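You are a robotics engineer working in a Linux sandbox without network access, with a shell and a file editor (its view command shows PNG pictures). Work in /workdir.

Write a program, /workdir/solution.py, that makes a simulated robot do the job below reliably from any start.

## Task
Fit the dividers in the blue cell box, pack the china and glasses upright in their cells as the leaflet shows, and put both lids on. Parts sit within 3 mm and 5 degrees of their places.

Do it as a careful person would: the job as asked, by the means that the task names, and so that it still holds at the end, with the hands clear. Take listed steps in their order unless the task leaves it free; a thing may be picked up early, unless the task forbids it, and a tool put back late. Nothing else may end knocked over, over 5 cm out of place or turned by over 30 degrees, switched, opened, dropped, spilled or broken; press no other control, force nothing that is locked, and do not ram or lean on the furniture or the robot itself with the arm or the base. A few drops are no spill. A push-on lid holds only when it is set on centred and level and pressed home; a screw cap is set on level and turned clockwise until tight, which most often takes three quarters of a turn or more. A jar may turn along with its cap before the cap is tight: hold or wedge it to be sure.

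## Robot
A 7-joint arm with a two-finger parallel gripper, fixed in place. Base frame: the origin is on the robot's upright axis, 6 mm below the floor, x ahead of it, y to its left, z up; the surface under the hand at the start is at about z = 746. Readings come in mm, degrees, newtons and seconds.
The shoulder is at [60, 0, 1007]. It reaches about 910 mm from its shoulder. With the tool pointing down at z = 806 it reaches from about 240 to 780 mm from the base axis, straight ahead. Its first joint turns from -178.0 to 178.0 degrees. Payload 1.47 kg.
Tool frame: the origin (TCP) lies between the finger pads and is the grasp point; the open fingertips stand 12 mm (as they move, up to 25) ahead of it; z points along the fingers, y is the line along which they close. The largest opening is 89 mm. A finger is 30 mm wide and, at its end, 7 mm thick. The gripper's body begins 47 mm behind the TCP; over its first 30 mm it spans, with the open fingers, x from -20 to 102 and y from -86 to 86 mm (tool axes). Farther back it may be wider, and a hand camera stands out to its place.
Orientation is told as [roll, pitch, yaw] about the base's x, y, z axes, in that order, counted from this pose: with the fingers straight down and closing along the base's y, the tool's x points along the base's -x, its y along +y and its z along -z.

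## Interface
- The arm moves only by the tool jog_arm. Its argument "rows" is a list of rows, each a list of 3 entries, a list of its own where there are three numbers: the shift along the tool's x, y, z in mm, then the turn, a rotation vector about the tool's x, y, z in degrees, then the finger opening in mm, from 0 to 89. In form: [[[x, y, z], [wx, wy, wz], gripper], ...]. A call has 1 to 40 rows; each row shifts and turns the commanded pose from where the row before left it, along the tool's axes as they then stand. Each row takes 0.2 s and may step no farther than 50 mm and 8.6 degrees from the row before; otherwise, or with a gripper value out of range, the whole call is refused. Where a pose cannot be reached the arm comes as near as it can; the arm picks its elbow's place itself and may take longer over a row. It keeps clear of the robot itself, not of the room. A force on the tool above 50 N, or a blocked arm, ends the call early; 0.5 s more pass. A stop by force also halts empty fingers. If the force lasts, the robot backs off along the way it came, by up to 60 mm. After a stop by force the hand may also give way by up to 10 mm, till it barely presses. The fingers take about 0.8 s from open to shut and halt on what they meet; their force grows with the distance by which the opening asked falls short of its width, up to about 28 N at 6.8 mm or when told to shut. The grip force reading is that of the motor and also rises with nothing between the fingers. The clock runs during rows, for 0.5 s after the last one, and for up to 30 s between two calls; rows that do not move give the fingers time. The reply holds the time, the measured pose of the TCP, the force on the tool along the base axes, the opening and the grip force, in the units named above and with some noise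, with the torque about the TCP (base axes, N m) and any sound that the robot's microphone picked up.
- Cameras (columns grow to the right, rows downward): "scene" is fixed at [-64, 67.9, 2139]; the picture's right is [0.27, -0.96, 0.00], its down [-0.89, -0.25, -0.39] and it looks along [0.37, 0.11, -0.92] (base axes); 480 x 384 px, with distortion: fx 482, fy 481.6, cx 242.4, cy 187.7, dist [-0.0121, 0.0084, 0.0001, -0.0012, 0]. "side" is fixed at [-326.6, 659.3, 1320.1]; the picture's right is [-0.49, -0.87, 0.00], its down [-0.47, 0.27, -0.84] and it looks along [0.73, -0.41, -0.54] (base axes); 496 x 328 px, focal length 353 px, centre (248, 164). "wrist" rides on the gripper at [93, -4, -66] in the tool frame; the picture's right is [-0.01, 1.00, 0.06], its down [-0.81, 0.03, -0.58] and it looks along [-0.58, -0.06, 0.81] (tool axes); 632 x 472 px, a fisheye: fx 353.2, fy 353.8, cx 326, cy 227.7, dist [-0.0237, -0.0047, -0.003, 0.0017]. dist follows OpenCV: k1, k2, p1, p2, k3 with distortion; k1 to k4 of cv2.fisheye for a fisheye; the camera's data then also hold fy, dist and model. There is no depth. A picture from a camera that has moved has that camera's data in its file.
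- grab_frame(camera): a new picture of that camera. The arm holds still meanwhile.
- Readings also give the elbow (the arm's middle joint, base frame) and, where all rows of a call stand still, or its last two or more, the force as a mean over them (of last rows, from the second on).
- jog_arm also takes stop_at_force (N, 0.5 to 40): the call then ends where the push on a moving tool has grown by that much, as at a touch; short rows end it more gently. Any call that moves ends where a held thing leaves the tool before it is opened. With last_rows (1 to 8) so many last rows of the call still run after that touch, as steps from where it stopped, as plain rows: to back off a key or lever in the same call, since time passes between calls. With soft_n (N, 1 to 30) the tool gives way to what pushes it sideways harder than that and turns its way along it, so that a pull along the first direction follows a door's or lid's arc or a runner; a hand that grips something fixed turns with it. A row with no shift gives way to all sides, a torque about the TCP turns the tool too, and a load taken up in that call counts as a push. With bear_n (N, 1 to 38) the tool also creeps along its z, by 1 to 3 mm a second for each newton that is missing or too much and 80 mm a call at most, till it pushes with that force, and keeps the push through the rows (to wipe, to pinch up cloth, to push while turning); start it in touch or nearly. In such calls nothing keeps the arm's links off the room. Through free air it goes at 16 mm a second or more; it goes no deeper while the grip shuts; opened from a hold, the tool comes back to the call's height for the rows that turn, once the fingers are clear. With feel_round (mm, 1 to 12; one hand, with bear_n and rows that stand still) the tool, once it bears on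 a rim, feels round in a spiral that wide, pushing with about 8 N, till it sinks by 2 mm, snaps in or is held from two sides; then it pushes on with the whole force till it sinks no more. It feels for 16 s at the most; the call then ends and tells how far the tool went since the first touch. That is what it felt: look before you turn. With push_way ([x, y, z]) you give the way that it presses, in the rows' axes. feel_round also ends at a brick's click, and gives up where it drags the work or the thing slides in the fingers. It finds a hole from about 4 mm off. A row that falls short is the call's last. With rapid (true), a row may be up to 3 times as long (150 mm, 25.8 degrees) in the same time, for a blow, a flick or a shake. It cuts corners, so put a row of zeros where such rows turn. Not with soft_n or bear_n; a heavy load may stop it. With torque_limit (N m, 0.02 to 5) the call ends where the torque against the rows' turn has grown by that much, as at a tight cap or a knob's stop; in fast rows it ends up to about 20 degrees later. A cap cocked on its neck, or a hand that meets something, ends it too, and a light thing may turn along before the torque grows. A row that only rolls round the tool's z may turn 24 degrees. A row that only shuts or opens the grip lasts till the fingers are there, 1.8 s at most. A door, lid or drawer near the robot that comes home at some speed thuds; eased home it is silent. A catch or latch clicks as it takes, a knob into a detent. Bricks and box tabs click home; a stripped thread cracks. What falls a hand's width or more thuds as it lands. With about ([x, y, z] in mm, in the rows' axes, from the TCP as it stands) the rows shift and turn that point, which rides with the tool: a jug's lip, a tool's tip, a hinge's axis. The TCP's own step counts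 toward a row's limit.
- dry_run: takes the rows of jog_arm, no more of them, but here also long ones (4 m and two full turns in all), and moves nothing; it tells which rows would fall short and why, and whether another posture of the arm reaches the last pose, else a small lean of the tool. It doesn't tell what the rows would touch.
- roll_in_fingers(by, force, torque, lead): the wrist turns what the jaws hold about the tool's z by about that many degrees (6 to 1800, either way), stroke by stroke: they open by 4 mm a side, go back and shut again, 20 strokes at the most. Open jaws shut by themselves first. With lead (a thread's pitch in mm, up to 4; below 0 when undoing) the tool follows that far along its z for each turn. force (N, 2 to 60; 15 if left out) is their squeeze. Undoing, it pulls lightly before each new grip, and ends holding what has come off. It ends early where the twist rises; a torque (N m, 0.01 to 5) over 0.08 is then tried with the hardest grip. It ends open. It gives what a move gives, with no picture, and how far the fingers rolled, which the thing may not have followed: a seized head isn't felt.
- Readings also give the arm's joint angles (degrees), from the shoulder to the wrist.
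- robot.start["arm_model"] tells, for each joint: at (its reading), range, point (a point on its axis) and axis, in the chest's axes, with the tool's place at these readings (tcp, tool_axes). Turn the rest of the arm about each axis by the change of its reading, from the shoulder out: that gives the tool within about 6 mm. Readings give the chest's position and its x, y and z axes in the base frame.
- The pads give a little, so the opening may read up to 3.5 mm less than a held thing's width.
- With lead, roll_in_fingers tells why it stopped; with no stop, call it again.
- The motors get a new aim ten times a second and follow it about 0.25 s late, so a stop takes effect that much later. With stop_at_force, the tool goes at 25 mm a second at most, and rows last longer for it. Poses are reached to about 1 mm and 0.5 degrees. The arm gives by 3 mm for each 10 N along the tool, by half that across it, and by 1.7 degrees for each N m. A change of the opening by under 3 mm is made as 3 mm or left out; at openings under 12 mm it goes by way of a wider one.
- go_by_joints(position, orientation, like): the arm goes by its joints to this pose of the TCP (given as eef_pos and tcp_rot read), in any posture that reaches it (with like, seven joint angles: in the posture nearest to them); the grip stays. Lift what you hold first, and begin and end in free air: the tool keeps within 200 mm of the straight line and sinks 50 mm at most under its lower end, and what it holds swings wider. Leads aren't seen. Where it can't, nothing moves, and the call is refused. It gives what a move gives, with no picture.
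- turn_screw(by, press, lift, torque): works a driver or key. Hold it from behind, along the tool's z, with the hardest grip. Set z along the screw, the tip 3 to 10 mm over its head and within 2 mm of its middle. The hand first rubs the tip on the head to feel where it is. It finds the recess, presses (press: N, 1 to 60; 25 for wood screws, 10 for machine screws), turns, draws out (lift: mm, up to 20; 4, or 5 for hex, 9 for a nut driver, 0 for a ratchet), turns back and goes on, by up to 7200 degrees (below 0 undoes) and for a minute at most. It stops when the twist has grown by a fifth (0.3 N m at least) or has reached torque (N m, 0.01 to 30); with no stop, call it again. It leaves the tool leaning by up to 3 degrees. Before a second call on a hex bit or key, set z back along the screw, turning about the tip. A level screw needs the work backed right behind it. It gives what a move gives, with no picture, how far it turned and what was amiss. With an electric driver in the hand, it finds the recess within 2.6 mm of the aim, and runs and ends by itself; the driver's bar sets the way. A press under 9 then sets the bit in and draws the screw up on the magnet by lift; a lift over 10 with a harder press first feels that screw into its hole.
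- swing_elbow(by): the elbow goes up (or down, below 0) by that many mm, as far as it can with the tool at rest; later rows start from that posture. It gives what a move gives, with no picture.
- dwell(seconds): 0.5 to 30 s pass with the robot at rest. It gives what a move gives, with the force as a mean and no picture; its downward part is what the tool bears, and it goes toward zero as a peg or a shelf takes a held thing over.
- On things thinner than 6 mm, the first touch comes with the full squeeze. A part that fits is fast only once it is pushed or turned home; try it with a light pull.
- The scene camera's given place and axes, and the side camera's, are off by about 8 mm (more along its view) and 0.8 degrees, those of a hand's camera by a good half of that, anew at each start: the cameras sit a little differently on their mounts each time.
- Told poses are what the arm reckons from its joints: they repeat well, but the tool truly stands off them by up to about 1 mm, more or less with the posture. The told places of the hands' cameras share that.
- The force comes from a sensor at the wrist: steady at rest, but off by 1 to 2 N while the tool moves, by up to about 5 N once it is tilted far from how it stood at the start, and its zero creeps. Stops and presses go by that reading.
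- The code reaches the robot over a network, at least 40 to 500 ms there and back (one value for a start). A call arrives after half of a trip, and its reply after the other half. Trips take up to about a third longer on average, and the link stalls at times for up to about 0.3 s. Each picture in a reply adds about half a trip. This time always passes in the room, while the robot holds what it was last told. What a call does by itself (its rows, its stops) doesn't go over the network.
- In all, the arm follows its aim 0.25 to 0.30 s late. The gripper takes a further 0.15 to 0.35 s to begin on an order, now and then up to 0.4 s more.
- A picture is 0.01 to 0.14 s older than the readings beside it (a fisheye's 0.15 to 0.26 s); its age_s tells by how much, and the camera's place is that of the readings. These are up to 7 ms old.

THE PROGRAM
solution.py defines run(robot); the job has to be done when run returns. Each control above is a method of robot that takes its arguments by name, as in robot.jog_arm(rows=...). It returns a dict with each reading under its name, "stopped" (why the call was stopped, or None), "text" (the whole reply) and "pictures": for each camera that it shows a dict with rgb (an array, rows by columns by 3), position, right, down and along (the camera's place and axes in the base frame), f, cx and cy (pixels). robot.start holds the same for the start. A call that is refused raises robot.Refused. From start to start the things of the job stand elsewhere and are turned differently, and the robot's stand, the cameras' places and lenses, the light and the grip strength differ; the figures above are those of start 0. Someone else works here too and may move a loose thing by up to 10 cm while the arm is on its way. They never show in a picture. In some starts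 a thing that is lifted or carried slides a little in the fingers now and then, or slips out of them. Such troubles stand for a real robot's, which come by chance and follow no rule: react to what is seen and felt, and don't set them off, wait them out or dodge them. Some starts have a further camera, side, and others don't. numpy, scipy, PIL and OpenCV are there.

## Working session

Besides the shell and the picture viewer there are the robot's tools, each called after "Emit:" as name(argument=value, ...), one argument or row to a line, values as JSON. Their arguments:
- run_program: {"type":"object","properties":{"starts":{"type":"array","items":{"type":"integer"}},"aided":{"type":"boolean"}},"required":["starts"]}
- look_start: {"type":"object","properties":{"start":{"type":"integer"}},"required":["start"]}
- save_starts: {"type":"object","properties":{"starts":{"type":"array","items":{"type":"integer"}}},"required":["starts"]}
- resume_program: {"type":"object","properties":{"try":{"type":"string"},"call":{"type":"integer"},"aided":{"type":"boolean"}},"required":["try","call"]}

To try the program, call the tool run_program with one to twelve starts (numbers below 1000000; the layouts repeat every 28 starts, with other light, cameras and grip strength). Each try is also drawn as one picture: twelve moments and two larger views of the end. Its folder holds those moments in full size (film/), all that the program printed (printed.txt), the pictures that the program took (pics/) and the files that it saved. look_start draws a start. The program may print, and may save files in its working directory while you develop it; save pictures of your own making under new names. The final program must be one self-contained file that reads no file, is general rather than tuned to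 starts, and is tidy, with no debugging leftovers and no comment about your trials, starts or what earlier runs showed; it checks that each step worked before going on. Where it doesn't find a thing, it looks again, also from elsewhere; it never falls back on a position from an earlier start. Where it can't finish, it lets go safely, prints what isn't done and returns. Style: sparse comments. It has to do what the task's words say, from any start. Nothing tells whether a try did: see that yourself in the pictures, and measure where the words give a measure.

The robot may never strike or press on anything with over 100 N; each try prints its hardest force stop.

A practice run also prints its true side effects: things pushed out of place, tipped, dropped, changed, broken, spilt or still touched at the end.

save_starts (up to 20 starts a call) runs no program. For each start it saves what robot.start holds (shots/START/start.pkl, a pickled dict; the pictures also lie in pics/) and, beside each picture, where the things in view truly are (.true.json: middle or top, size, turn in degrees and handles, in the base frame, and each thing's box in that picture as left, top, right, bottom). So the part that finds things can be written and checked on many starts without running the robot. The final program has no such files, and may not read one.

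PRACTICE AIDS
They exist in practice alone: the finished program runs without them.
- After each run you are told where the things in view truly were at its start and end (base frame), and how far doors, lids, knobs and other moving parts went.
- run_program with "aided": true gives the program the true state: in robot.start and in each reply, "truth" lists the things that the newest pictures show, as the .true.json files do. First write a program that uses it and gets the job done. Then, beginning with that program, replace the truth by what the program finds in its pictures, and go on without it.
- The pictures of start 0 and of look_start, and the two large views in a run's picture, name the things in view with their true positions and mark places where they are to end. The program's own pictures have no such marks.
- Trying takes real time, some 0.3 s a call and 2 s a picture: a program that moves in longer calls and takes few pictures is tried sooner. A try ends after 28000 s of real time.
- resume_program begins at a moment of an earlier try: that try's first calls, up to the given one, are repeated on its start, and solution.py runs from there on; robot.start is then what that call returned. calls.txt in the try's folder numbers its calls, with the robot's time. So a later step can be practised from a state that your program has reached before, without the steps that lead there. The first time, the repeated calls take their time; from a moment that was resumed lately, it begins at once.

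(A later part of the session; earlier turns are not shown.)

```bash
cd /workdir && cat parts/50_arm.py parts/60_job.py
```

```text
# ---------------------------------------------------------------- the arm

class Trouble(Exception):
    """A step cannot be done."""


    """The thing at hand is not where it was thought to be."""


class Kinematics:
    def __init__(self, start):
        model, chest = start["arm_model"], np.array(start["chest position"], float)
        self.zero = np.array(model["at"], float)
        self.limits = np.array(model["range"], float)
        self.points = np.array(model["point"], float) + chest
        self.axes = unit(np.array(model["axis"], float))
        self.tool = Pose(np.array(model["tcp"], float) + chest, np.array(model["tool_axes"], float).T)
        self.shoulder = self.points[0]

    def forward(self, joints):
        turns = Rotation.from_rotvec(self.axes * (joints - self.zero)[:, None], degrees=True).as_matrix()
        R, p, points, axes = np.eye(3), np.zeros(3), [], []
        for point, axis, step in zip(self.points, self.axes, turns):
            points.append(R @ point + p)
            axes.append(R @ axis)
            p, R = p + R @ (point - step @ point), R @ step
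        return Pose(p, R) @ self.tool, np.array(points), np.array(axes)

    def solve(self, pose, bend=36.0):
        """Joints for the pose with the elbow up and still bent, or None."""
        azimuth = bearing(pose.p - self.shoulder)
        joints = np.array([azimuth, 15, 0, 95, 0, 60, wrap(azimuth - bearing(pose.R[:, 1]) - 90)])
        free = [0, 1, 3, 4, 5, 6]
        for _ in range(25):
            tool, points, axes = self.forward(joints)
            error = np.r_[pose.p - tool.p, 300 * np.radians(turn_of(pose.R @ tool.R.T))]
            if norm(error) < 0.5:
                joints[6] = wrap(joints[6])
                inside = np.all((joints > self.limits[:, 0] + 8) & (joints < self.limits[:, 1] - 8))
                return joints if inside and bend < joints[3] < 165 and abs(joints[5]) > 10 else None
            jacobian = np.c_[np.cross(axes, tool.p - points), 300 * axes].T[:, free]
            step = np.degrees(np.linalg.solve(jacobian.T @ jacobian + 50 * np.eye(6), jacobian.T @ error))
            joints[free] += step * min(1.0, 25 / np.abs(step).max())
        return None


class Arm:
    def __init__(self, robot):
        self.robot = robot
        self.kinematics = Kinematics(robot.start)
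        self.shoulder = self.kinematics.shoulder
        self.mount = np.zeros(6)
        self.opening, self.gripping = 89.0, False
        self._read(robot.start)
        self.aim = self.pose
        self.camera = self.pose.inverse() @ View(robot.start["pictures"]["wrist"]).told

    def _read(self, reply):
        self.pose = Pose(np.array(reply["eef_pos"], float),
                         Rotation.from_euler("xyz", reply["tcp_rot"], degrees=True).as_matrix() @ HAND_DOWN)
        self.gap = float(reply["finger_gap"])
        self.force = np.array(reply.get("mean force", reply["force"]), float)
        self.joints = np.array(reply["joint angles"], float)
        self.stopped = reply["stopped"] or ""

    @property
    def askew(self):
        return abs(self.joints[2]) > 30 or self.joints[5] < 0

    def reaches(self, *poses):
        return all(apart(pose.p, self.shoulder) > 240 and 25 < self.polar(pose)[3] < 335
                   and self.kinematics.solve(pose) is not None for pose in poses)

    def look(self):
        picture = self.robot.grab_frame(camera="wrist")["pictures"]["wrist"]
        return View(picture, self.mount, self.pose, self.gap)

    def move(self, *poses, opening=None, step=40.0, spin=8.0, rest=0, **options):
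        """Straight moves through the poses; False if the robot stopped short."""
        if opening is not None:
            self.opening = float(np.clip(opening, 0, 89))
        rows, here = [], self.aim
        for pose in poses:
            shift, swing = pose.p - here.p, turn_of(here.R.T @ pose.R)
            n = max(1, int(np.ceil(max(norm(shift) / step, norm(swing) / spin))))
            rows += [[(shift / n @ here.R @ turn(swing * k / n)).tolist(), (swing / n).tolist(), self.opening]
                     for k in range(n)]
            here = pose
        rows += [[[0, 0, 0], [0, 0, 0], self.opening]] * rest
        for first in range(0, len(rows), 40):
            self._read(self.robot.jog_arm(rows=rows[first:first + 40], **options))
            if self.stopped:
                break
        error = np.r_[here.local(self.pose.p), turn_of(here.R.T @ self.pose.R)]
        arrived = not self.stopped and norm(error[:3]) < 6 and norm(error[3:]) < 2
        self.aim = here.nudged(error / 2) if arrived else self.pose
        if self.gripping and "left the tool" in self.stopped:
            self._read(self.robot.dwell(seconds=1.5))
        if self.gripping and self.gap < 0.7:
            self.gripping = False
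            raise Gone
        return arrived

    def settle(self, pose, points, **options):
        """Moves to the pose and corrects till these points of the tool frame are true to it."""
        for _ in range(3):
            if not self.move(pose, rest=1, **options):
                return False
            if norm((self.pose(points) - pose(points))[:, :2]).max() < 0.6:
                break
        return True

    def close(self):
        self.gripping = True
        self.move(opening=0, rest=3)

    def open(self, opening):
        self.gripping = False
        self.move(opening=opening, rest=3)

    def polar(self, pose):
        azimuth, yaw = bearing(pose.p - self.shoulder), hand_yaw(pose)
        return np.r_[apart(pose.p, self.shoulder), azimuth, pose.p[2], (yaw - azimuth) % 360,
                     turn_of(yawed(-yaw) @ pose.R @ HAND_DOWN)]

    def swing(self, start, end):
        """Poses from start to end round the shoulder, the wrist turning the way that its stops allow."""
        a, b = self.polar(start), self.polar(end)
        change = b - a
        way = norm([change[0], np.radians(change[1]) * max(a[0], b[0]), change[2]])
        count = int(max(way / 39, (abs(change[1] + change[3]) + norm(change[4:])) / 7.9)) + 1
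        return [Pose(at_height(self.shoulder + radius * heading(azimuth), z),
                     yawed(azimuth + twist) @ turn(lean) @ HAND_DOWN)
                for radius, azimuth, z, twist, *lean in np.linspace(a, b, count + 1)[1:]]

    def unfold(self, pose):
        """Goes to the pose by the joints, ending with the elbow up."""
        angles = Rotation.from_matrix(pose.R @ HAND_DOWN).as_euler("xyz", degrees=True)
        try:
            self._read(self.robot.go_by_joints(position=pose.p.tolist(), orientation=angles.tolist(),
                                               like=self.kinematics.solve(pose).tolist()))
        except self.robot.Refused as refusal:
            note("WARN refused", refusal)
            return False
        self.aim = self.pose
        return True

    def eye_on(self, target, twist, pitch, distance):
        """The hand's pose that has the target in the free middle of the picture."""
        R = hand_axes(bearing(target - self.shoulder) + twist, pitch)
        return Pose(target - R @ (self.camera.p + turn([0, -23, 0]) @ UP * distance), R)

    def vantage(self, eye, target):
        """A pose within reach that has the camera at eye, or nearer the shoulder, and the target in view."""
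        present = self.polar(self.aim)[3]
        for inward in range(0, 400, 40):
            at = eye - inward * heading(bearing(eye - self.shoulder))
            options = []
            for twist, pitch in itertools.product(range(50, 311, 20), range(-20, 61, 10)):
                R = hand_axes(bearing(at - self.shoulder) + twist, pitch)
                x, y, z = unit(target - at) @ R
                off = np.hypot((np.degrees(np.arctan2(-x, z)) - 23) / 10, np.degrees(np.arcsin(y)) / 25)
                if off < 1:
                    options.append((off + abs(twist - present) / 200 + max(pitch - 20, 0) / 15,
                                    Pose(at - R @ self.camera.p, R)))
            for _, pose in sorted(options, key=lambda option: option[0]):
                if self.reaches(pose):
                    return pose
        raise Trouble("no place to look from")


# ---------------------------------------------------------------- the bench

def seat_at(column, row, yaw=0.0, z=Box.floor):
    return Pose(np.array([column * PITCH, row * PITCH, z]), yawed(yaw))


STEPS = ([(LONG, seat_at(0, row)) for row in (0.5, -0.5)]
         + [(SHORT, seat_at(column, 0, 90)) for column in (0, -1, 1)]
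         + [(GLASS, seat_at(column, 1)) for column in COLUMNS]
         + [(EGG_CUP, seat_at(column, 0)) for column in COLUMNS]
         + [(shape, seat_at(column, -1)) for shape, column in zip((SALT, PEPPER, VASE, POT), COLUMNS)]
         + [(POT_LID, seat_at(COLUMNS[-1], -1, z=Box.floor + POT_LID_SEAT)), (LID, seat_at(0, 0, z=Box.shoulder))])


@dataclass(eq=False)
class Thing:
    """A packed thing has a seat, its pose in the box's frame, and the hold by which it was put there."""
    shape: object
    pose: Pose
    seat: Pose = None
    hold: Pose = None

    @property
    def packed(self):
        return self.seat is not None


class Bench:
    """What is known of the table and the things on it, and the means to look at them."""

    def __init__(self, robot):
        self.robot, self.arm = robot, Arm(robot)
        self.level, self.scale, self.azimuth = ROUGH_TABLE, 1.0, 0.0
        self.todo, self.things = list(STEPS), []
        self.corners = self.leaflet = self.rack = self.fixtures = np.zeros((0, 3))
        self.box = self.held = self.hold = self.white = None

    def loose(self):
        return [thing for thing in self.things if thing is not self.box and not thing.packed]

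    def missing(self, kind=object):
        shapes = [shape for shape, _ in self.todo]
        for thing in self.loose():
            shapes.remove(thing.shape)
        return [shape for shape in shapes if isinstance(shape, kind)]

    def middle(self, thing):
        return thing.pose(UP * thing.shape.height * self.scale / 2)

    def block(self, shape):
        half = np.array([*shape.half, 0]) * self.scale
        return [(-half, half + UP * shape.height * self.scale)]

    def cloud(self, thing):
        pose = self.arm.pose @ self.hold if thing is self.held else thing.pose
        return pose(hull_of(thing.shape) * self.scale)

    def neighbours(self, thing, point):
        clouds = [self.fixtures] + [self.cloud(other) for other in self.things if other is not thing]
        clouds = [cloud[norm(cloud[:, :2] - point[:2]) < 240] for cloud in clouds]
        return [cloud for cloud in clouds if len(cloud)]

    def crowding(self, hand, gap, clouds):
        """Grows as the hand comes near to the table or the clouds; infinite where it would touch."""
        blocks = hand_blocks(gap)
        rooms = np.r_[lowest(hand, gap) - self.level, [distance_to(blocks, hand.local(cloud)) for cloud in clouds]]
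        return np.inf if rooms.min() < 1 else np.sum(np.maximum(12 - rooms, 0) ** 4) / 150

    def raised(self, hand, load=None):
        """The hand's pose lifted till it, and its load of points, pass over everything on the table."""
        if load is None and self.held:
            load = (hand @ self.hold)(hull_of(self.held.shape) * self.scale)
        bottom = min(lowest(hand, 0), lowest(hand, 89), np.inf if load is None else load[:, 2].min())
        return hand.shifted(UP * max(0.0, self.level + LID.bar_top * self.scale + 20 - bottom))

    def passes(self, hand):
        if self.held and distance_to(self.block(self.held.shape), (hand @ self.hold).local(self.fixtures)) < 20:
            return False
        return distance_to(hand_blocks(89), hand.local(self.fixtures[norm(self.fixtures - hand.p) < 300])) > 20

    def route(self, start, end):
        """A swing from start to end, drawn in toward the shoulder till it is clear and within reach."""
        arm = self.arm
        for radius in (900, 620, 540, 460):
            inner = [pose.shifted(heading(arm.polar(pose)[1]) * min(0, radius - arm.polar(pose)[0]))
                     for pose in (start, end)]
            path = [self.raised(pose) for pose in arm.swing(*inner)]
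            if all(self.passes(pose) for pose in path) and arm.reaches(*path[::2]):
                break
        return [inner[0], *path, end]

    def straighten(self):
        """Brings the elbow up and unwinds the wrist, high over the table."""
        arm = self.arm
        azimuth = arm.polar(arm.aim)[1]
        note("straighten", arm.joints)
        for radius, twist in ((470, 180), (430, 250), (430, 110)):
            pose = Pose(at_height(arm.shoulder + radius * heading(azimuth), self.level + 330), hand_axes(azimuth + twist))
            arm.move(*arm.swing(arm.aim, pose))
            if arm.unfold(pose):
                return

    def travel(self, goal, opening=None):
        arm = self.arm
        for attempt in range(3):
            start = self.raised(arm.aim)
            if start.p[2] > arm.aim.p[2] + 1:
                arm.move(start, step=20)
            if attempt == 2 or arm.askew and (attempt or not self.held):
                self.straighten()
            if arm.move(*self.route(arm.aim, self.raised(goal)), opening=opening) and arm.move(self.raised(goal)):
                return
            note("WARN travel", arm.stopped)
        raise Trouble("the arm does not get to its place")

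    def look_from(self, pose):
        self.travel(pose, None if self.held else 89)
        return self.arm.look()

    def look_at(self, target, offset):
        return self.look_from(self.arm.vantage(target + offset, target))

    def unhidden(self, view, thing):
        """The view without the held thing and the china that may stand in front of this thing."""
        limit = min(apart(view.pose.p, thing.pose.p) - 5, 300) if isinstance(thing.shape, Turned) else 300
        return view.without(self.cloud(other) for other in self.things if other is not thing and (
            other is self.held or isinstance(other.shape, Turned) and apart(view.pose.p, other.pose.p) < limit))

    def refit(self, thing, views):
        """The thing as the views show it, allowing for a small shift along the table."""
        give = [1.5 if isinstance(thing.shape, Divider) else 4, 4, 0.3, 0, 0, 2]
        views, frame = [self.unhidden(view, thing) for view in views], Pose(self.middle(thing), yawed(thing.pose.yaw))
        fits = []
        for shift in AROUND:
            fits.append(fit(views, thing.shape, thing.pose.shifted(shift), self.scale, give, (6, 4, 3, 2, 2), about=frame))
            if fits[-1].quality > 0.7:
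                break
        return best_of(fits)

    def survey(self):
        arm = self.arm
        first, last = table_span(View(self.robot.start["pictures"]["scene"]), arm.shoulder)
        self.azimuth = (first + last) / 2
        arm.move(Pose(at_height(arm.pose.p, self.level + 350), arm.pose.R))
        views = []
        for radius, twist in ((570, 270), (520, 90), (620, 250)):
            poses = [arm.eye_on(at_height(arm.shoulder + radius * heading(azimuth), ROUGH_TABLE), twist, 21, 430)
                     for azimuth in np.linspace(last - 12, first + 12, 7)]
            if not views:
                arm.unfold(poses[0])
            views += [self.look_from(pose) for pose in poses if arm.reaches(pose)]
            if self.calibrate(self.spot_box(self.whole_plan(4), views), views):
                break
        else:
            raise Trouble("the box was not found")
        self.find_lid(self.whole_plan(4), views)
        self.map_table(views)
        self.adopt(self.china(standing_pieces, self.whole_plan(2), views))
        self.read_label()
        self.find_rack(views)
        note("missing", [shape.name for shape in self.missing()])
        self.search(self.box.pose.p, lambda: not self.missing())

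    def whole_plan(self, cell):
        centre = at_height(self.arm.shoulder + 650 * heading(self.azimuth), self.level)
        return Plan(centre, (480, 850), cell, self.azimuth)

    def spot_box(self, plan, views):
        picture, seen = mosaic(plan, views)
        warm = warmth(picture)
        return best_of(fit(nearest(views, pose.p, 3), Box(), pose, scale, [20, 20, 15, 0, 0, 5], WIDE, 0.03)
                       for pose in rectangles(plan, views, (110, 83), 48, seen & (warm > np.percentile(warm[seen], 10)))
                       for scale in (0.95, 1.0, 1.05, 1.1))

    def calibrate(self, rough, views):
        """Views all round the box give its pose and size, the table's height and the camera's true seat."""
        arm = self.arm
        poses = [arm.eye_on(rough.pose(UP * 40), *way) for way in
                 ((295, -10, 290), (250, 35, 290), (180, 0, 330), (180, 20, 250), (110, 35, 290), (65, -10, 290))]
        close = [self.look_from(pose) for pose in poses if arm.reaches(pose)]
        found = fit(close + nearest(views, rough.pose.p, 3), Box(), rough.pose, rough.scale, [10, 10, 10, 0, 0, 3],
                    (10, 7, 5, 3, 2, 2, 2), 0.05, arm.mount)
        note("box", found.pose.p, found.pose.yaw, found.scale, found.mount, rough.quality, found.quality)
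        if found.quality > 0.68:
            self.box = Thing(Box(), found.pose)
            self.things.append(self.box)
            self.scale, self.level, arm.mount = found.scale, found.pose.p[2], found.mount
            self.white = tint_at(close, found.pose(block_points((-95, -70, 4), (95, 70, 4), 10)))
        views += close
        for view in views:
            view.remount(arm.mount)
            view.mask_gripper()
        return self.box is not None

    def find_lid(self, plan, views):
        if self.missing(Lid):
            fits = [fit(nearest(views, pose.p, 3), LID, self.facing_robot(pose), self.scale, [20, 20, 0, 0, 0, 5], WIDE)
                    for pose in rectangles(plan, views, LID.half, LID.height * self.scale, self.open_table(plan))]
            self.adopt((found.quality ** 2, LID, found.pose) for found in fits)

    def facing_robot(self, pose):
        return pose if pose.local(self.arm.shoulder)[1] < 0 else pose.turned(180)

    def map_table(self, views):
        shoulder, known = self.arm.shoulder, [self.cloud(thing) for thing in self.things]
        self.corners, self.leaflet = table_and_leaflet(self.whole_plan(4), views, known, shoulder)
        sides = sorted(zip(self.corners, np.roll(self.corners, 1, 0)), key=lambda side: apart(sum(side) / 2, shoulder))
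        walls = [line(a, b, UP, step=25).points + 40 * unit((a + b) / 2 - self.corners.mean(0)) + UP * z
                 for a, b in sides[1:] for z in range(50, 400, 40)]
        self.fixtures = np.concatenate([self.leaflet] + walls)

    def on_table(self, point):
        return cv2.pointPolygonTest(self.corners[:, :2].astype(np.float32), point[:2].tolist(), False) > 0

    def open_table(self, plan):
        allowed = (plan.inside(self.corners, -15) | (len(self.corners) == 0)) & ~plan.inside(self.leaflet, -5)
        for thing in self.things:
            if thing is not self.held and not thing.packed:
                allowed &= ~plan.inside(self.cloud(thing), -5)
        return allowed

    def china(self, finder, plan, views):
        return finder(plan, views, self.missing(Turned), self.scale, self.white, self.open_table(plan))

    def adopt(self, guesses):
        """Takes the best guesses at the missing things for true, but no two in one place."""
        for score, shape, pose in sorted(guesses, key=lambda guess: -guess[0]):
            thing = Thing(shape, pose)
            if score > 0.5 and shape in self.missing() and all(
                    distance_to(self.block(other.shape), other.pose.local(self.middle(thing))) > 9
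                    for other in self.loose()):
                self.things.append(thing)
                note("found", shape.name, pose.p, pose.yaw, pose.tilt, score)

    def read_label(self):
        """Turns the box's frame so that the labelled side is its front."""
        box = self.box
        box.pose = self.facing_robot(box.pose)
        wall = block_points((-100, -Box.half[1], 7), (100, -Box.half[1], 19), 3)
        for sideways in (0, 0, 90, 90, -90, -90):
            view = self.look_at(box.pose([0, -60, 20]), box.pose.R @ [sideways, -180, 270])
            view = view.without(self.cloud(thing) for thing in self.things if thing is not box)
            points = box.pose(wall * self.scale)
            light, seen = sample(view.rgb, view.project(points))[:, 0], view.sees(points)
            middle, ends = light[seen & (abs(wall[:, 0]) < 45)], light[seen & (abs(wall[:, 0]) > 55)]
            note("label", len(middle), len(ends), np.median(middle), np.median(ends))
            if min(len(middle), len(ends)) > 20 and np.median(middle) > 1.5 * np.median(ends) + 5:
                return
            box.pose = box.pose.turned(180)
        raise Trouble("the box's label was not found")

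    def find_rack(self, views):
        plan = self.whole_plan(2)
        stripes = ndimage.gaussian_filter(edges_at(plan, views, 45 * self.scale) * self.open_table(plan), 20)
        for at in peaks(np.abs(stripes), 25, 3):
            self.examine(plan.points[at], plan.frame.yaw + np.degrees(np.angle(stripes[at])) / 2)
            racked = [thing.pose for thing in self.things
                      if isinstance(thing.shape, Divider) and thing.pose.p[2] > self.level + RACK_FLOOR / 2]
            if racked:
                self.rack = np.concatenate([pose(block_points((-75, -40, 0), (75, 40, 0), 40)) for pose in racked])
                return

    def examine(self, centre, across):
        """Looks closely at a part of the table and brings what is known of it up to date."""
        centre = at_height(centre, self.level)
        views = [self.look_at(centre + UP * 30, UP * 260 + heading(across) * offset) for offset in (-130, 0, 130)]
        for thing in self.loose():
            if apart(thing.pose.p, centre) < 200:
                found = self.refit(thing, views)
                if found.quality < 0.35 and found.seen > 0.5:
                    note("WARN forgot", thing.shape.name, found.quality)
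                    self.things.remove(thing)
        self.find_lid(Plan(centre, 300, 4), views)
        if self.missing(Turned):
            plan = Plan(centre, 220, 2)
            self.adopt([*self.china(standing_pieces, plan, views), *self.china(lying_pieces, plan, views)])
        if self.missing(Divider):
            plan = Plan(centre, 240, 1)
            self.adopt(standing_dividers(plan, views, self.scale, self.open_table(plan)))

    def search(self, place, done, across=0.0):
        """Examines the place from all sides, then the whole table, till done() holds."""
        spots = [self.arm.shoulder + radius * heading(self.azimuth + angle)
                 for radius in (470, 680) for angle in range(-60, 61, 20)]
        spots = sorted((spot for spot in spots if self.on_table(spot)), key=lambda spot: apart(spot, place))
        for centre, angle in [(place, 0), (place, 90), (place, 45)] + [(spot, 90) for spot in spots]:
            if not done():
                self.examine(centre, across + angle)
```

```bash
cd /workdir && cat parts/70_pack.py; cat dbg_tail.py dbg_run.py mk.sh
```

```text
# ---------------------------------------------------------------- packing

PRESS = 16.0
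DITHER = ((0, 0, 0), (0, 0, 0), (0, 0.6, 0), (0, -0.6, 0), (2, 0, 0), (-2, 0, 0), (0, 0, 0.4), (0, 0, -0.4))


class Packer(Bench):
    """hold is the held thing's pose in the tool frame; a seat is a pose in the box's frame."""

    def choose_grip(self, thing, seat):
        arm, shape = self.arm, thing.shape
        clouds, best = self.neighbours(thing, thing.pose.p), Grip(np.inf, None, 0)
        for grip in sorted(shape.grips(thing.pose, self.scale, bearing(thing.pose.p - arm.shoulder)),
                           key=lambda grip: grip.cost):
            if grip.cost < best.cost:
                grip.cost += self.crowding(grip.hand, grip.opening, clouds)
            if grip.cost < best.cost and arm.reaches(self.raised(grip.hand, self.cloud(thing)), grip.hand) and (
                    isinstance(shape, Turned) or not grip.square
                    or self.choose_seat(thing, grip.hand.inverse() @ thing.pose, seat)):
                best = grip
        return best

    def easiest(self, thing, hold, goals):
        """Of these poses for a thing held in that way, the one that suits the arm best, or None."""
        clouds, options = self.neighbours(thing, goals[0].p), []
        for goal in goals:
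            hand = goal @ hold.inverse()
            cost = self.crowding(hand, self.release_gap(thing), clouds) + abs(self.arm.polar(hand)[3] - 180) / 30
            options.append((cost, goal, hand))
        for cost, goal, hand in sorted(options, key=lambda option: option[0]):
            if cost < np.inf and self.arm.reaches(hand, self.raised(hand, goal(hull_of(thing.shape) * self.scale))):
                return goal
        return None

    def choose_seat(self, thing, hold, seat):
        goal = self.easiest(thing, hold, [self.box.pose @ seat.turned(angle) for angle in thing.shape.turns])
        return goal and self.box.pose.inverse() @ goal

    def release_gap(self, thing):
        return max(self.arm.gap + 7 if thing is self.held else thing.shape.width * self.scale + 5.5, 14)

    def sight(self, thing, view):
        found = self.refit(thing, [view])
        note("sight", thing.shape.name, found.pose.p, found.pose.p - thing.pose.p, found.pose.yaw - thing.pose.yaw, found.quality, found.seen)
        if found.quality < 0.4:
            raise Gone
        thing.pose = found.pose

    def grasp(self, thing, hold, width):
        """Lowers the open hand round the thing and closes it."""
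        arm, hand, opening = self.arm, thing.pose @ hold.inverse(), self.arm.opening
        if not arm.move(backed(hand), hand, step=5, stop_at_force=5):
            raise Gone
        if not thing.packed:
            self.sight(thing, arm.look())
        arm.settle(thing.pose @ hold.inverse(), [UP * 20], step=5, stop_at_force=5)
        arm.close()
        if abs(arm.gap + 1.6 - width) > 4.5:
            arm.open(max(opening, arm.gap + 7))
            raise Gone

    def pick(self, thing, grip):
        arm, hold = self.arm, grip.hand.inverse() @ thing.pose
        note("grip", thing.shape.name, grip.cost, arm.polar(grip.hand))
        self.sight(thing, self.look_from(grip.hand))
        arm.move(self.raised(backed(thing.pose @ hold.inverse())), opening=grip.opening, rest=4)
        self.grasp(thing, hold, grip.width)
        if isinstance(thing.shape, Divider):
            thing.pose = thing.pose.turned(wrap(hand_yaw(arm.pose) - thing.pose.yaw, 180))
        else:
            thing.pose = self.refit(thing, [arm.look()]).pose
        self.held, self.hold = thing, arm.pose.inverse() @ thing.pose
        note("closed", arm.gap, grip.width, self.hold.p, hold.p, arm.force)
        arm.move(self.raised(arm.aim), step=5, stop_at_force=25)
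        self.check_hold(arm.look())

    def check_hold(self, view):
        """Measures how the held thing sits in the fingers. China counts as having slid only where that is plain."""
        arm, shape = self.arm, self.held.shape
        pose, pads = arm.pose @ self.hold, arm.pose.nudged([0, 0, tip_reach(arm.gap) - 8, 0, 0, 0])

        def measured(start, play):
            return fit([view], shape, start, self.scale, play, (10, 7, 4, 3, 2, 2), about=pads)

        found = measured(pose, shape.play)
        for slide in np.random.default_rng(0).normal(size=(40, 6)) * np.linspace(0.7, 3, 40)[:, None] * shape.play:
            if found.quality < 0.8 and not isinstance(shape, Divider):
                found = best_of([found, measured(found.pose.nudged_about(pads, slide), shape.play)])
        moved = norm(found.pose(hull_of(shape)) - pose(hull_of(shape))).max()
        note("hold", shape.name, (found.pose.p - pose.p) @ arm.pose.R, turn_of(found.pose.R @ pose.R.T) @ arm.pose.R, measured(pose, [1, 1, 0, 0, 0, 0]).quality, found.quality, arm.gap)
        if not isinstance(shape, Turned) or (
                moved > 2.8 and found.quality > measured(pose, [1, 1, 0, 0, 0, 0]).quality + 0.15):
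            if moved > 2.2: note("SLID", shape.name, (found.pose.p - pose.p) @ arm.pose.R, turn_of(found.pose.R @ pose.R.T) @ arm.pose.R, found.quality)
            self.hold = arm.pose.inverse() @ found.pose

    def check_box(self, view):
        found = self.refit(self.box, [view])
        note("box", self.box.pose.local(found.pose.p), found.pose.yaw - self.box.pose.yaw, found.quality, found.seen)
        if found.seen > 0.25 and found.quality > 0.6:
            self.shift_box(found.pose)
        return found.seen <= 0.25 or found.quality > 0.45

    def shift_box(self, pose):
        change = pose @ self.box.pose.inverse()
        for thing in self.things:
            if thing.packed:
                thing.pose = change @ thing.pose
        self.box.pose = pose

    def find_box_again(self):
        box = self.box
        note("WARN box lost")
        for across in (0, 90):
            views = [self.unhidden(self.look_at(box.pose(UP * 40), UP * 300 + heading(across) * offset), box)
                     for offset in (-100, 0, 100)]
            poses = rectangles(Plan(box.pose.p, 300, 4), views, (110, 83), 48, True)
            found = best_of(fit(views, box.shape, pose.turned(0 if abs(wrap(pose.yaw - box.pose.yaw)) < 90 else 180),
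                                self.scale, [20, 20, 0, 0, 0, 5], WIDE) for pose in [box.pose] + poses)
            if found.quality > 0.55:
                return self.shift_box(found.pose)
        raise Trouble("the box was lost from sight")

    def footprint(self):
        """The middle of the held thing's underside and, unless it is round, its corners, in the tool frame."""
        (low, high), = self.block(self.held.shape)
        return self.hold([np.zeros(3)] if isinstance(self.held.shape, Turned) else [low, at_height(high, 0)])

    def lower(self, goal, force, step=3.0):
        """Lowers the held thing onto the goal till it bears; gives how far over the goal it stopped."""
        arm, target = self.arm, goal @ self.hold.inverse()
        arm.move(Pose(at_height(arm.aim.p, target.p[2] - 5 - force / 3), arm.aim.R), step=step, stop_at_force=force)
        note("lowered", force, arm.pose.p - target.p, arm.force, bool(arm.stopped))
        return arm.pose.p[2] - target.p[2]

    def insert(self, seat):
        arm, shape = self.arm, self.held.shape
        lift = UP * (max(Box.height * self.scale - seat.p[2], 8) + 6)
        self.approach(seat)
        for x, y, yaw in DITHER:
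            arm.move((self.box.pose @ seat @ self.hold.inverse()).shifted(lift), step=5, rest=1, stop_at_force=6)
            view = arm.look()
            self.check_hold(view)
            if not self.check_box(view):
                self.approach(seat)
                continue
            goal = self.box.pose @ seat.nudged([x, y, 0, 0, 0, yaw])
            target = goal @ self.hold.inverse()
            arm.settle(target.shifted(lift), self.footprint(), step=5, stop_at_force=6)
            if isinstance(shape, Turned):
                arm.settle(target.shifted(UP * 3), self.footprint(), step=4, stop_at_force=3)
            high = self.lower(goal, 3, 1) if isinstance(shape, Turned) else self.lower(goal, 6, 2)
            if high < 12 and (shape is POT_LID or not isinstance(shape, Turned)):
                high = self.lower(goal, 8 if shape is POT_LID else PRESS, 1)
            if abs(high) < (7 if isinstance(shape, Divider) else 4):
                return True
            note("WARN high", shape.name, high)
            arm.move(Pose(at_height(arm.aim.p, max(target.p[2] + lift[2], arm.aim.p[2] + 5)), arm.aim.R), step=4)
        return False

    def approach(self, seat):
        """Carries the held thing to high over its seat, and makes sure of the box."""
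        for _ in range(3):
            view = self.look_from(self.box.pose @ seat @ self.hold.inverse())
            self.check_hold(view)
            if self.check_box(view):
                return self.travel(self.box.pose @ seat @ self.hold.inverse())
            self.find_box_again()
        raise Trouble("the box was lost from sight")

    def let_go(self):
        arm, thing = self.arm, self.held
        thing.pose = arm.pose @ self.hold
        arm.open(self.release_gap(thing))
        self.held = None
        arm.move(backed(arm.aim), step=6)
        arm.move(self.raised(arm.aim), step=20)

    def free_spots(self, thing):
        plan = self.whole_plan(5)
        free = self.open_table(plan) & plan.inside(self.corners) & ~plan.inside(self.rack)
        room = cv2.distanceTransform(free.astype(np.uint8), cv2.DIST_L2, 5) * plan.cell
        room -= np.hypot(*thing.shape.half) * self.scale
        radius = norm((plan.points - self.arm.shoulder)[..., :2])
        score = np.minimum(room, 60) - np.maximum(abs(radius - 570) - 70, 0) - norm(plan.points - thing.pose.p) / 50
        return [plan.points[at] for at in peaks((score + 150) * (room > 8), 9, 8)]

    def set_down(self):
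        """Stands the held piece in the open; failing that, lays it with its foot pointing away from the robot."""
        thing, spots = self.held, self.free_spots(self.held)
        choices = [[Pose(spot, yawed(angle)) for angle in range(0, 360, 15)] for spot in spots]
        if thing.pose.tilt > 45:
            lay = Pose(at_height(self.middle(thing), self.level), yawed(bearing(thing.pose.R[:, 2]))).inverse() @ thing.pose
            choices += [[Pose(spot, yawed(bearing(self.arm.shoulder - spot) + angle)) @ lay for angle in (-50, 0, 50)]
                        for spot in spots]
        goal = next(filter(None, (self.easiest(thing, self.hold, goals) for goals in choices)), None)
        if goal is None:
            raise Trouble(f"there is no room to set the {thing.shape.name} down")
        self.put(goal)

    def put(self, goal):
        thing = self.held
        self.check_hold(self.look_from(goal @ self.hold.inverse()))
        for x, y, yaw in DITHER:
            target = goal.nudged([x, y, 0, 0, 0, yaw]) @ self.hold.inverse()
            self.travel(target)
            self.arm.move(target.shifted(UP * 6), step=5, stop_at_force=5)
            if self.lower(goal, 3, 1) < 7:
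                break
        self.let_go()
        thing.pose = goal

    def inspect(self, thing):
        """Looks at a packed thing; gives how far it is off its place."""
        shape, goal = thing.shape, self.box.pose @ thing.seat
        top = goal(UP * shape.height * self.scale)
        if isinstance(shape, Turned):
            views, give = [self.look_at(top, UP * 175)], [4, 4, 4, 0, 0, 0]
        elif isinstance(shape, Divider):
            views, give = [self.look_at(top, goal.R @ [0, y, 240]) for y in (-90, 90)], [1, 1, 3, 0, 2, 0.5]
        else:
            views, give = [self.look_at(top, goal.R @ [x, -150, 260]) for x in (-150, 150)], [3, 3, 3, 2, 2, 2]
        self.check_box(views[-1].without([self.cloud(thing)] * (shape is LID)))
        goal = self.box.pose @ thing.seat
        outline = Crown(shape) if isinstance(shape, Turned) else shape
        found = best_of(fit(views, outline, goal.shifted(shift), self.scale, give, (8, 6, 4, 3, 2, 2))
                        for shift in AROUND + [(0, 0, 6)])
        note("placed", shape.name, self.box.pose.R.T @ (found.pose.p - goal.p), (found.pose.p - goal.p) @ (goal @ thing.hold.inverse()).R, turn_of(goal.R.T @ found.pose.R), found.quality)
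        if found.quality < 0.35:
            raise Gone
        if isinstance(shape, Turned):
            thing.pose = Pose(at_height(found.pose.p, goal.p[2]), goal.R)
            return apart(thing.pose.p, goal.p)
        thing.pose = found.pose
        return (self.cloud(thing) - goal(hull_of(shape) * self.scale))[:, 2].max()

    def correct(self, thing):
        """Takes a packed thing again where it is, and eases it to its place."""
        arm, hold = self.arm, thing.hold
        goal = self.box.pose @ (self.choose_seat(thing, hold, thing.seat) or thing.seat)
        note("WARN correct", thing.shape.name, goal.local(thing.pose.p))
        thing.pose = Pose(thing.pose.p, goal.R)
        self.travel(thing.pose @ hold.inverse(), self.release_gap(thing))
        self.grasp(thing, hold, thing.shape.width * self.scale)
        self.held, self.hold = thing, hold
        if isinstance(thing.shape, Turned):
            arm.settle((goal @ hold.inverse()).shifted(UP * 2), self.footprint(), step=2, stop_at_force=8)
        self.lower(goal, 3 if isinstance(thing.shape, Turned) else PRESS, 1)
        self.let_go()

    def true_up(self, thing, limits=(1.8, 2.0, 2.2)):
        for limit in limits:
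            if self.inspect(thing) < limit:
                return
            try:
                self.correct(thing)
            except Gone:
                note("WARN correct failed")
                self.held = None
        if self.inspect(thing) > 3:
            print(f"The {thing.shape.name} may be more than 3 mm off its place.")

    def place(self, thing, seat):
        if not self.insert(seat):
            note("WARN put back", thing.shape.name)
            self.put(thing.pose)
            raise Gone
        self.let_go()
        thing.seat, thing.hold, self.box.shape = seat, self.hold, Box(open_grooves=False)
        self.true_up(thing)

    def pack(self, shape, seat):
        for _ in range(10):
            self.search(self.box.pose.p, lambda: any(thing.shape is shape for thing in self.loose()))
            options = [(self.choose_grip(thing, seat), thing) for thing in self.loose() if thing.shape is shape]
            if not options:
                raise Trouble(f"no {shape.name} was found")
            grip, thing = min(options, key=lambda option: option[0].cost)
            if grip.hand is None:
                raise Trouble(f"the {shape.name} cannot be gripped where it is")
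            try:
                self.pick(thing, grip)
                turned_seat = grip.square and self.choose_seat(thing, self.hold, seat)
                if turned_seat:
                    return self.place(thing, turned_seat)
                note("REGRASP", shape.name)
                self.set_down()
            except Gone:
                note("GONE", shape.name, self.arm.pose.p)
                self.look_for(thing)
        raise Trouble(f"the {shape.name} could not be put in its place")

    def look_for(self, thing):
        place = self.cloud(thing).mean(0)
        self.things.remove(thing)
        self.held, lacking = None, self.missing().count(thing.shape)
        self.search(place, lambda: self.missing().count(thing.shape) < lacking, thing.pose.yaw + 90)

    def review(self):
        """Makes sure that the china still stands as it was packed."""
        for thing in self.things:
            if thing.packed and isinstance(thing.shape, Turned):
                self.true_up(thing, (2.1, 2.2))

    def work(self):
        self.survey()
        while self.todo:
            shape, seat = self.todo[0]
            if shape is POT_LID:
                self.review()
            self.pack(shape, Pose(seat.p * self.scale, seat.R))
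            self.todo.pop(0)

    def withdraw(self):
        arm = self.arm
        if self.held:
            self.put(self.held.pose)
        azimuth = arm.polar(arm.aim)[1]
        self.travel(Pose(at_height(arm.shoulder + 420 * heading(azimuth), self.level + 320), hand_axes(azimuth + 180)))


def run(robot):
    packer = Packer(robot)
    for stage in (packer.work, packer.withdraw):
        try:
            stage()
        except (Trouble, Gone, robot.Refused) as trouble:
            print(f"Stopped: {trouble}")
    if packer.todo:
        print("Not packed:", ", ".join(shape.name for shape, _ in packer.todo))

import pickle
def note(*a):
    def f(x):
        if isinstance(x,(float,np.floating)): return f'{x:.2f}'
        if isinstance(x,np.ndarray): return '['+' '.join(f'{v:.1f}' for v in x.ravel())+']'
        return str(x)
    with open('log.txt','a') as o: o.write(f'#{_n[0]} '+' '.join(map(f,a))+'\n')
_n=[0]
def _look(self):
    r=self.robot.grab_frame(camera='wrist'); p=dict(r['pictures']['wrist']); _n[0]+=1; p['truth']=r.get('truth'); _truth(_bench[0],r)
    p.update(eef=self.reply['eef_pos'],rot=self.reply['tcp_rot'],gap=self.gap,q=self.joints,mount=self.mount)
    b=_bench[0]
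    p['state']=dict(scale=b.scale,level=b.level,white=b.white,things=[(t.shape.name,t.pose.p,t.pose.R,t.packed,t is b.held) for t in b.things],grip=b.hold and (b.hold.p,b.hold.R),rack=b.rack,fixtures=b.fixtures,todo=len(b.todo),corners=b.corners,leaflet=b.leaflet)
    pickle.dump(p,open(f'k{_n[0]:03d}.pkl','wb'))
    return View(p,self.mount,self.pose,self.gap)
Arm.look=_look
_bench=[None]; _init=Bench.__init__
def _binit(self,robot): _bench[0]=self; _init(self,robot)
Bench.__init__=_binit
_rd=Arm._read
def _read(self,reply):
    _rd(self,reply); self.reply=reply
    if reply is not self.robot.start: _n[0]+=1
    with open('moves.txt','a') as o: o.write(f"#{_n[0]} t={reply['t']} {reply['eef_pos']} {reply['tcp_rot']} F={self.force.round(1).tolist()} T={reply['wrist_torque']} gap={self.gap} gf={reply['grip_force']} q={self.joints.round().tolist()} {reply['stopped'] or ''} {[l for l in reply['text'].splitlines() if 'sound' in l or 'heard' in l or 'short' in l] or ''}\n")
Arm._read=_read

def _truth(b,reply):
    for t in reply.get('truth') or []:
        m=np.array(t.get('centre',[0,0,0]),float)
        if apart(m,b.arm.pose.p)<12 or apart(m,(b.arm.pose@b.arm.camera).p)<12:
            note('truth',t.get('name'),m,b.arm.pose.local(m),b.box and b.box.pose.local(m),t.get('tilt'))
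_op=Arm.open
def _open(self,o):
    if 'truth' in self.robot.start: note('before'); self.look()
    _op(self,o)
    if 'truth' in self.robot.start: note('opened'); self.look()
Arm.open=_open
_run=run
def run(robot):
    pickle.dump(robot.start, open('start.pkl', 'wb'))
    _run(robot)
    for l in open('log.txt'):
        if any(w in l for w in ('GONE','SLI','NOT F','TROUBLE','REGRASP','WARN')): print(l.rstrip()[:150])
#!/bin/bash
cd /workdir; ./build.sh; cat lib.py dbg_tail.py dbg_run.py > solution.py; python3 -c "import solution"
```

```bash
cd /workdir && cat t42.py; echo ------; cat t40.py; echo ------; cat dv.py; echo -----; cat st.py; echo ----; cat ed.py; echo; cat t43.py; ls runs | tail -30
```

```text
from dv import *
class Fingers:
    def __init__(s,gap): s.gap=gap
    def edges(s,eye):
        tip=tip_reach(s.gap)
        return join([line([15,k*(s.gap/2+7),tip-4],[15,k*(s.gap/2+7),tip-16],[0,k,0],RISING,1) for k in SIDES])
for run in sorted(glob.glob('runs/01[5678]*')):
    G={}
    for n in ks(run)[:110]:
        v=kview(run,n); v.remount(ld(f'{run}/k{ks(run)[30]:03d}.pkl')['mount']); v.clear[:]=1
        f=fit([v],Fingers(v.gap),v.hand,1,[0,1,0,0,0,0],(9,9,9),.05)
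        G.setdefault(0 if v.gap<6 else 1 if v.gap<80 else 2,[]).append((v.hand.local(f.pose.p)[1],(f.scale-1)*(v.gap/2+7)))
    print(run[5:],*['%5.2f±%.2f (%.1f)'%(np.median(G[k],0)[0],np.std(G[k],0)[0],np.median(G[k],0)[1]) for k in sorted(G)])
------
from dv import *
import re
def vecs(l): return [np.array(x.split(),float) for x in re.findall(r'\[([-\d. ]+)\]',l)]
names=sys.argv[1].split(',')
shape=SHAPES[names[0]]
D=[]
for run in sorted(glob.glob('runs/01[567]*')):
    mv={}
    for l in open(run+'/moves.txt'):
        a=re.findall(r'\[([-\d., ]+)\]',l); mv[int(l.split()[0][1:])]=Pose(np.array(eval(a[0])),rot_of(eval(a[1])))
    cur=[];K=ks(run)
    for l in open(run+'/log.txt'):
        w=l.split(); n=int(w[0][1:])
        if w[1]=='grip': cur=[]; ok=any(' '+x+' ' in l for x in names) and ('pot lid' in l)==('pot lid' in names) and abs(vecs(l)[0][5])<1
        if w[1] in('closed','hold') and ok: cur.append(n)
        if w[1]=='SLID' and abs(vecs(l)[0][2]+2)>1: ok=False
        if w[1]=='lowered': rel=mv[n]
        if w[1]=='placed' and cur and ok:
            V=[kview(run,k) for k in cur[:2]]; H=Pose(*V[1].state['grip'])
            st=ld(f'{run}/k{min(k for k in K if k>n):03d}.pkl')['state']
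            p=min((t[1] for t in st['things'] if t[3] and t[0] in names),key=lambda p:apart(p,rel.p))
            off=(at_height(p-(rel@H).p,0)@rel.R)
            if abs(off[1])<2.5: D.append([V,H.shifted([off[0],0,0]),st['scale'],off[0]])
            cur=[]
def residual(sh,show=True):
    R=[]
    for V,H,s,_ in D:
        v=V[0]; f=fit([v],sh,v.hand@H,s,[4,4,.3,0,0,0],(6,4,3,2,2)); P=v.hand.inverse()@f.pose
        v=V[1]; pads=v.hand.nudged([0,0,tip_reach(v.gap)-8,0,0,0]); g=fit([v],sh,v.hand@P,s,sh.play,(10,7,4,3,2,2),about=pads)
        R.append(np.r_[P.p-H.p,f.quality,v.hand.local(g.pose.p)-P.p,g.quality])
    R=np.array(R); print(len(R),'table',np.median(R,0)[:4],np.std(R,0)[0].round(2),'hand',np.median(R,0)[4:]); return R
R=residual(shape)
if len(sys.argv)<3: sys.exit()
m=np.median(R[:,0])
S=[(v,v.hand@H.shifted([r[0]-m,r[1],0]),s) for (V,H,s,_),r in zip(D,R) for v in V if r[3]>.45][:50]
shape=replace(shape,**eval('dict('+sys.argv[2]+')')); n=len(shape.profile)
def make(x):
    prof=np.c_[x[:n],x[n:2*n]]
    rings=tuple(prof[list(shape.profile[:,1]).index(z),1] if z in shape.profile[:,1] else x[2*n+1+i] for i,z in enumerate(shape.rings))
    return replace(shape,profile=prof,rings=rings,mouth=x[2*n]*(shape.mouth>0))
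def score(sh):
    t=0
    for v,P,s in S:
        e=sh.edges(P.local(v.pose.p)/s); px,nm,st,vis=trace(v,e,P,s,4)
        m=np.sum((v.project(P(e.points*s))-px)*nm,-1); t+=np.sum(st*np.exp(-.5*(m/1.5)**2))/vis.sum()
    return t/len(S)
x=np.r_[shape.profile.T.ravel(),shape.mouth,shape.rings]
for st in (.4,.3,.2,.1):
    best=score(make(x))
    for k in range(len(x)):
        if k==n: continue
        for sg in (1,-1):
            while True:
                y=x.copy(); y[k]+=sg*st*(1.5 if k>n else 1)
                if np.any(np.diff(y[n:2*n])<=.05): break
                s=score(make(y))
                if s>best+1e-3: best,x=s,y
                else: break
print(best,make(x).profile.round(1).tolist(),make(x).mouth,make(x).rings); residual(make(x))
------
import sys,pickle,glob,json,time; sys.path.insert(0,'/workdir')
from lib import *
from mont import mont
np.set_printoptions(precision=2,suppress=True,linewidth=200)
def ld(f): return pickle.load(open(f,'rb'))
def up(a,k): return cv2.resize(a,None,fx=k,fy=k,interpolation=cv2.INTER_CUBIC)
def rot_of(rpy): return Rotation.from_euler('xyz',rpy,degrees=True).as_matrix()@HAND_DOWN
def view(f,mount=None,gap=89):
    p=ld(f); v=View(p,mount,Pose(np.array(p['eef']),rot_of(p['rot'])),p.get('gap',gap)); v.name=f.split('/')[-1]; return v
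def bgr(v): return np.ascontiguousarray(v.rgb[...,::-1]).astype(np.uint8)
def dots(im,uv,k,col=(0,255,0),r=1):
    for u in np.asarray(uv).reshape(-1,2): cv2.circle(im,(int(round((u[0]+.5)*k-.5)),int(round((u[1]+.5)*k-.5))),r,col,-1)
def ortho(v,pose,xr,yr,res):
    X,Y=np.meshgrid(np.arange(xr[0],xr[1],res),np.arange(yr[1],yr[0],-res))
    uv=v.project(pose(np.stack([X,Y,0*X],-1))).astype(np.float32)
    return cv2.remap(bgr(v),uv,None,cv2.INTER_CUBIC)
def grid(im,xr,yr,res,st=10):
    o=im.copy()
    for x in range(int(np.ceil(xr[0]/st))*st,int(xr[1]),st):
        c=int(round((x-xr[0])/res)); cv2.line(o,(c,0),(c,im.shape[0]),(255,255,0),1)
    for y in range(int(np.ceil(yr[0]/st))*st,int(yr[1]),st):
        c=int(round((yr[1]-y)/res)); cv2.line(o,(0,c),(im.shape[1],c),(255,255,0),1)
    o=cv2.addWeighted(o,.35,im,.65,0)
    for x in range(int(np.ceil(xr[0]/st))*st,int(xr[1]),st): cv2.putText(o,str(x),(int((x-xr[0])/res)+1,12),0,.4,(0,0,255),1)
    for y in range(int(np.ceil(yr[0]/st))*st,int(yr[1]),st): cv2.putText(o,str(y),(1,int((yr[1]-y)/res)-2),0,.4,(0,0,255),1)
    return o
def rays(v,uv):
    n=(np.asarray(uv,float)-v.centre)/v.focal; r=norm(n)+1e-12; t=r.copy(); k=v.dist
    for _ in range(8):
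        t2=t*t; t=r/(1+t2*(k[0]+t2*(k[1]+t2*(k[2]+t2*k[3]))))
    return np.concatenate([n*(np.sin(t)/r)[...,None],np.cos(t)[...,None]],-1)@v.pose.R.T
import os
from tr import truth
SH=np.array([60.,0,1007])
def load(s,run=None):
    r=run or sorted(glob.glob(f'runs/*_start{s}/c1.pkl'))[-1][:-7]
    V=[view(f) for f in sorted(glob.glob(r+'/s[0-9].pkl'))]; C=[view(f) for f in sorted(glob.glob(r+'/[cf][0-9].pkl'))]
    if not os.path.exists(r+'/cal.pkl'):
        p,R,sc=ld(r+'/box.pkl')
        f=fit(C+sorted(V,key=lambda v:apart(v.pose.p,p))[:3],Box(),Pose(p,R),sc,[10,10,10,0,0,3],(10,7,5,3,2,2,2),0.05,np.zeros(6))
        pickle.dump((f.pose.p,f.pose.R,f.scale,f.mount,f.quality),open(r+'/cal.pkl','wb'))
    p,R,sc,m,q=ld(r+'/cal.pkl')
    for v in V+C: v.remount(m); v.mask_gripper()
    B=Pose(p,R)
    if B.local(SH)[1]>0: B=Pose(B.p,B.R@yawed(180))
    return V,C,Fit(B,sc,m,q,1)
class Plot:
    def __init__(s,xr,yr,w=600,h=600,st=0.5):
        s.xr,s.yr,s.w,s.h=xr,yr,w,h; s.im=np.full((h,w,3),255,np.uint8)
        for x in np.arange(np.ceil(xr[0]/st)*st,xr[1],st): cv2.line(s.im,s.xy(x,yr[0]),s.xy(x,yr[1]),(220,)*3); cv2.putText(s.im,f'{x:g}',(s.xy(x,0)[0],h-3),0,.4,(0,0,0))
        for y in np.arange(np.ceil(yr[0]/st)*st,yr[1],st): cv2.line(s.im,s.xy(xr[0],y),s.xy(xr[1],y),(220,)*3); cv2.putText(s.im,f'{y:g}',(0,s.xy(0,y)[1]),0,.4,(0,0,0))
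    def xy(s,x,y): return int((x-s.xr[0])/(s.xr[1]-s.xr[0])*s.w),int((s.yr[1]-y)/(s.yr[1]-s.yr[0])*s.h)
    def plot(s,x,y,m='.',color=(200,0,200)):
        if m=='.': cv2.circle(s.im,s.xy(x,y),2,color,-1)
        else: cv2.drawMarker(s.im,s.xy(x,y),color,cv2.MARKER_TILTED_CROSS if m=='x' else cv2.MARKER_SQUARE,7)
SHAPES={s.name:s for s in (Box(),LID,LONG,SHORT,GLASS,EGG_CUP,SALT,PEPPER,VASE,POT,POT_LID)}
def kview(run,n):
    n=min(ks(run),key=lambda k:abs(k-int(n)))
    f=f'{run}/k{int(n):03d}.pkl'; p=ld(f); v=view(f,p['mount']); v.state=p['state']; return v
def overlay(v,k=1):
    im=up(bgr(v),k); st=v.state
    for name,p,R,packed,held in st['things']:
        P=v.hand@Pose(*st['grip']) if held else Pose(p,R)
        if norm(P.p-v.pose.p)>520: continue
        e=SHAPES[name].edges(P.local(v.pose.p)/st['scale'])
        dots(im,v.project(P(e.points*st['scale'])),k,(0,0,255) if held else (0,255,0),0 if k<1.5 else 1)
    if st['leaflet'] is not None: dots(im,v.project(st['leaflet']),k,(255,0,255),0)
    cv2.putText(im,v.name[1:-4],(5,im.shape[0]-8),0,.7,(0,255,255),2)
    return im
import lib
lib.note=print
class FakeRobot:
    def __init__(s,run): s.start=ld(run+'/start.pkl')
def bench(run,n):
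    b=(lib.Packer if hasattr(lib,'Packer') else Bench)(FakeRobot(run)); v=kview(run,n); st=v.state
    b.scale,b.level,b.white,b.corners,b.leaflet=[st[k] for k in ('scale','level','white','corners','leaflet')]
    for name,p,R,packed,held in st['things']:
        b.things.append(Thing(SHAPES[name],Pose(p,R),Pose(p,R) if packed else None))
        if held: b.held=b.things[-1]
    b.hold=st['grip'] and Pose(*st['grip'])
    if 'todo' in st: b.todo=STEPS[len(STEPS)-st['todo']:]; b.rack=st['rack']; b.fixtures=st['fixtures']
    b.box=b.things[0]; b.arm.mount=ld(f'{run}/{v.name}')['mount']; b.arm.pose=b.arm.aim=v.hand; b.arm.gap=v.gap
    first,last=table_span(View(b.robot.start['pictures']['scene']),SH); b.azimuth=(first+last)/2
    return b
def ks(run): return sorted(int(f.split('/k')[-1][:-4]) for f in glob.glob(run+'/k*.pkl'))
def kviews(run,ns,mount): return [view(f'{run}/k{n:03d}.pkl',mount) for n in ns]
-----
from dv import *
import re,collections
def vecs(l): return [np.array(x.split(),float) for x in re.findall(r'\[([-\d. ]+)\]',l)]
for run in sorted(glob.glob('runs/'+sys.argv[1]+'*')):
    D=collections.defaultdict(list); first=False
    for l in open(run+'/log.txt'):
        w=l.split()
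        if w[1]=='grip': first=True
        if w[1]=='closed': c=vecs(l)[0]-vecs(l)[1]
        if w[1]=='placed' and first:
            first=False; D[w[2]+('l' if w[3]=='lid' else '')].append(np.r_[vecs(l)[1][:2],c[0]])
    print(run[-2:],' | '.join(k[:2]+' '+' '.join('%.1f,%.1f(%.1f)'%tuple(x) for x in v) for k,v in D.items() if k not in('long','short','boxl','potl','glass')))
----

def sub(p,*pairs):
    s=open(p).read()
    for a,b in zip(pairs[::2],pairs[1::2]):
        assert s.count(a)==1,(p,a,s.count(a))
        s=s.replace(a,b)
    open(p,'w').write(s)
def cut(p,a,b,new):
    s=open(p).read(); i=s.index(a); j=s.index(b,i) if b else len(s)
    open(p,'w').write(s[:i]+new+s[j:])

from dv import *
run='runs/018_start36'; b=bench(run,547); t=b.held; shape,seat=b.todo[0]; seat=Pose(seat.p*b.scale,seat.R)
print(b.scale,b.arm.gap,b.hold.p)
names=['fix']+[o.shape.name for o in b.things if o is not t]; clouds=[b.fixtures]+[b.cloud(o) for o in b.things if o is not t]
for a in range(0,360,15):
    goal=b.box.pose@seat.turned(a); hand=goal@b.hold.inverse()
    r=[(round(distance_to(hand_blocks(b.release_gap(t)),hand.local(c)),1),n) for n,c in zip(names,clouds)]
    print(b.arm.polar(hand)[[0,3]],sorted(r)[:2],b.arm.reaches(hand),b.arm.reaches(b.raised(hand,goal(hull_of(shape)*b.scale))))
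012_start29
012_start30
012_start31
012_start32
012_start33
013_start29
013_start33
014_start30
014_start33
015_start34
015_start37
015_start41
015_start43
016_start35
016_start36
016_start38
016_start39
016_start40
016_start42
017_start36
017_start37
017_start40
017_start44
017_start45
017_start46
017_start47
017_start48
018_start36
018_start49
018_start50
```

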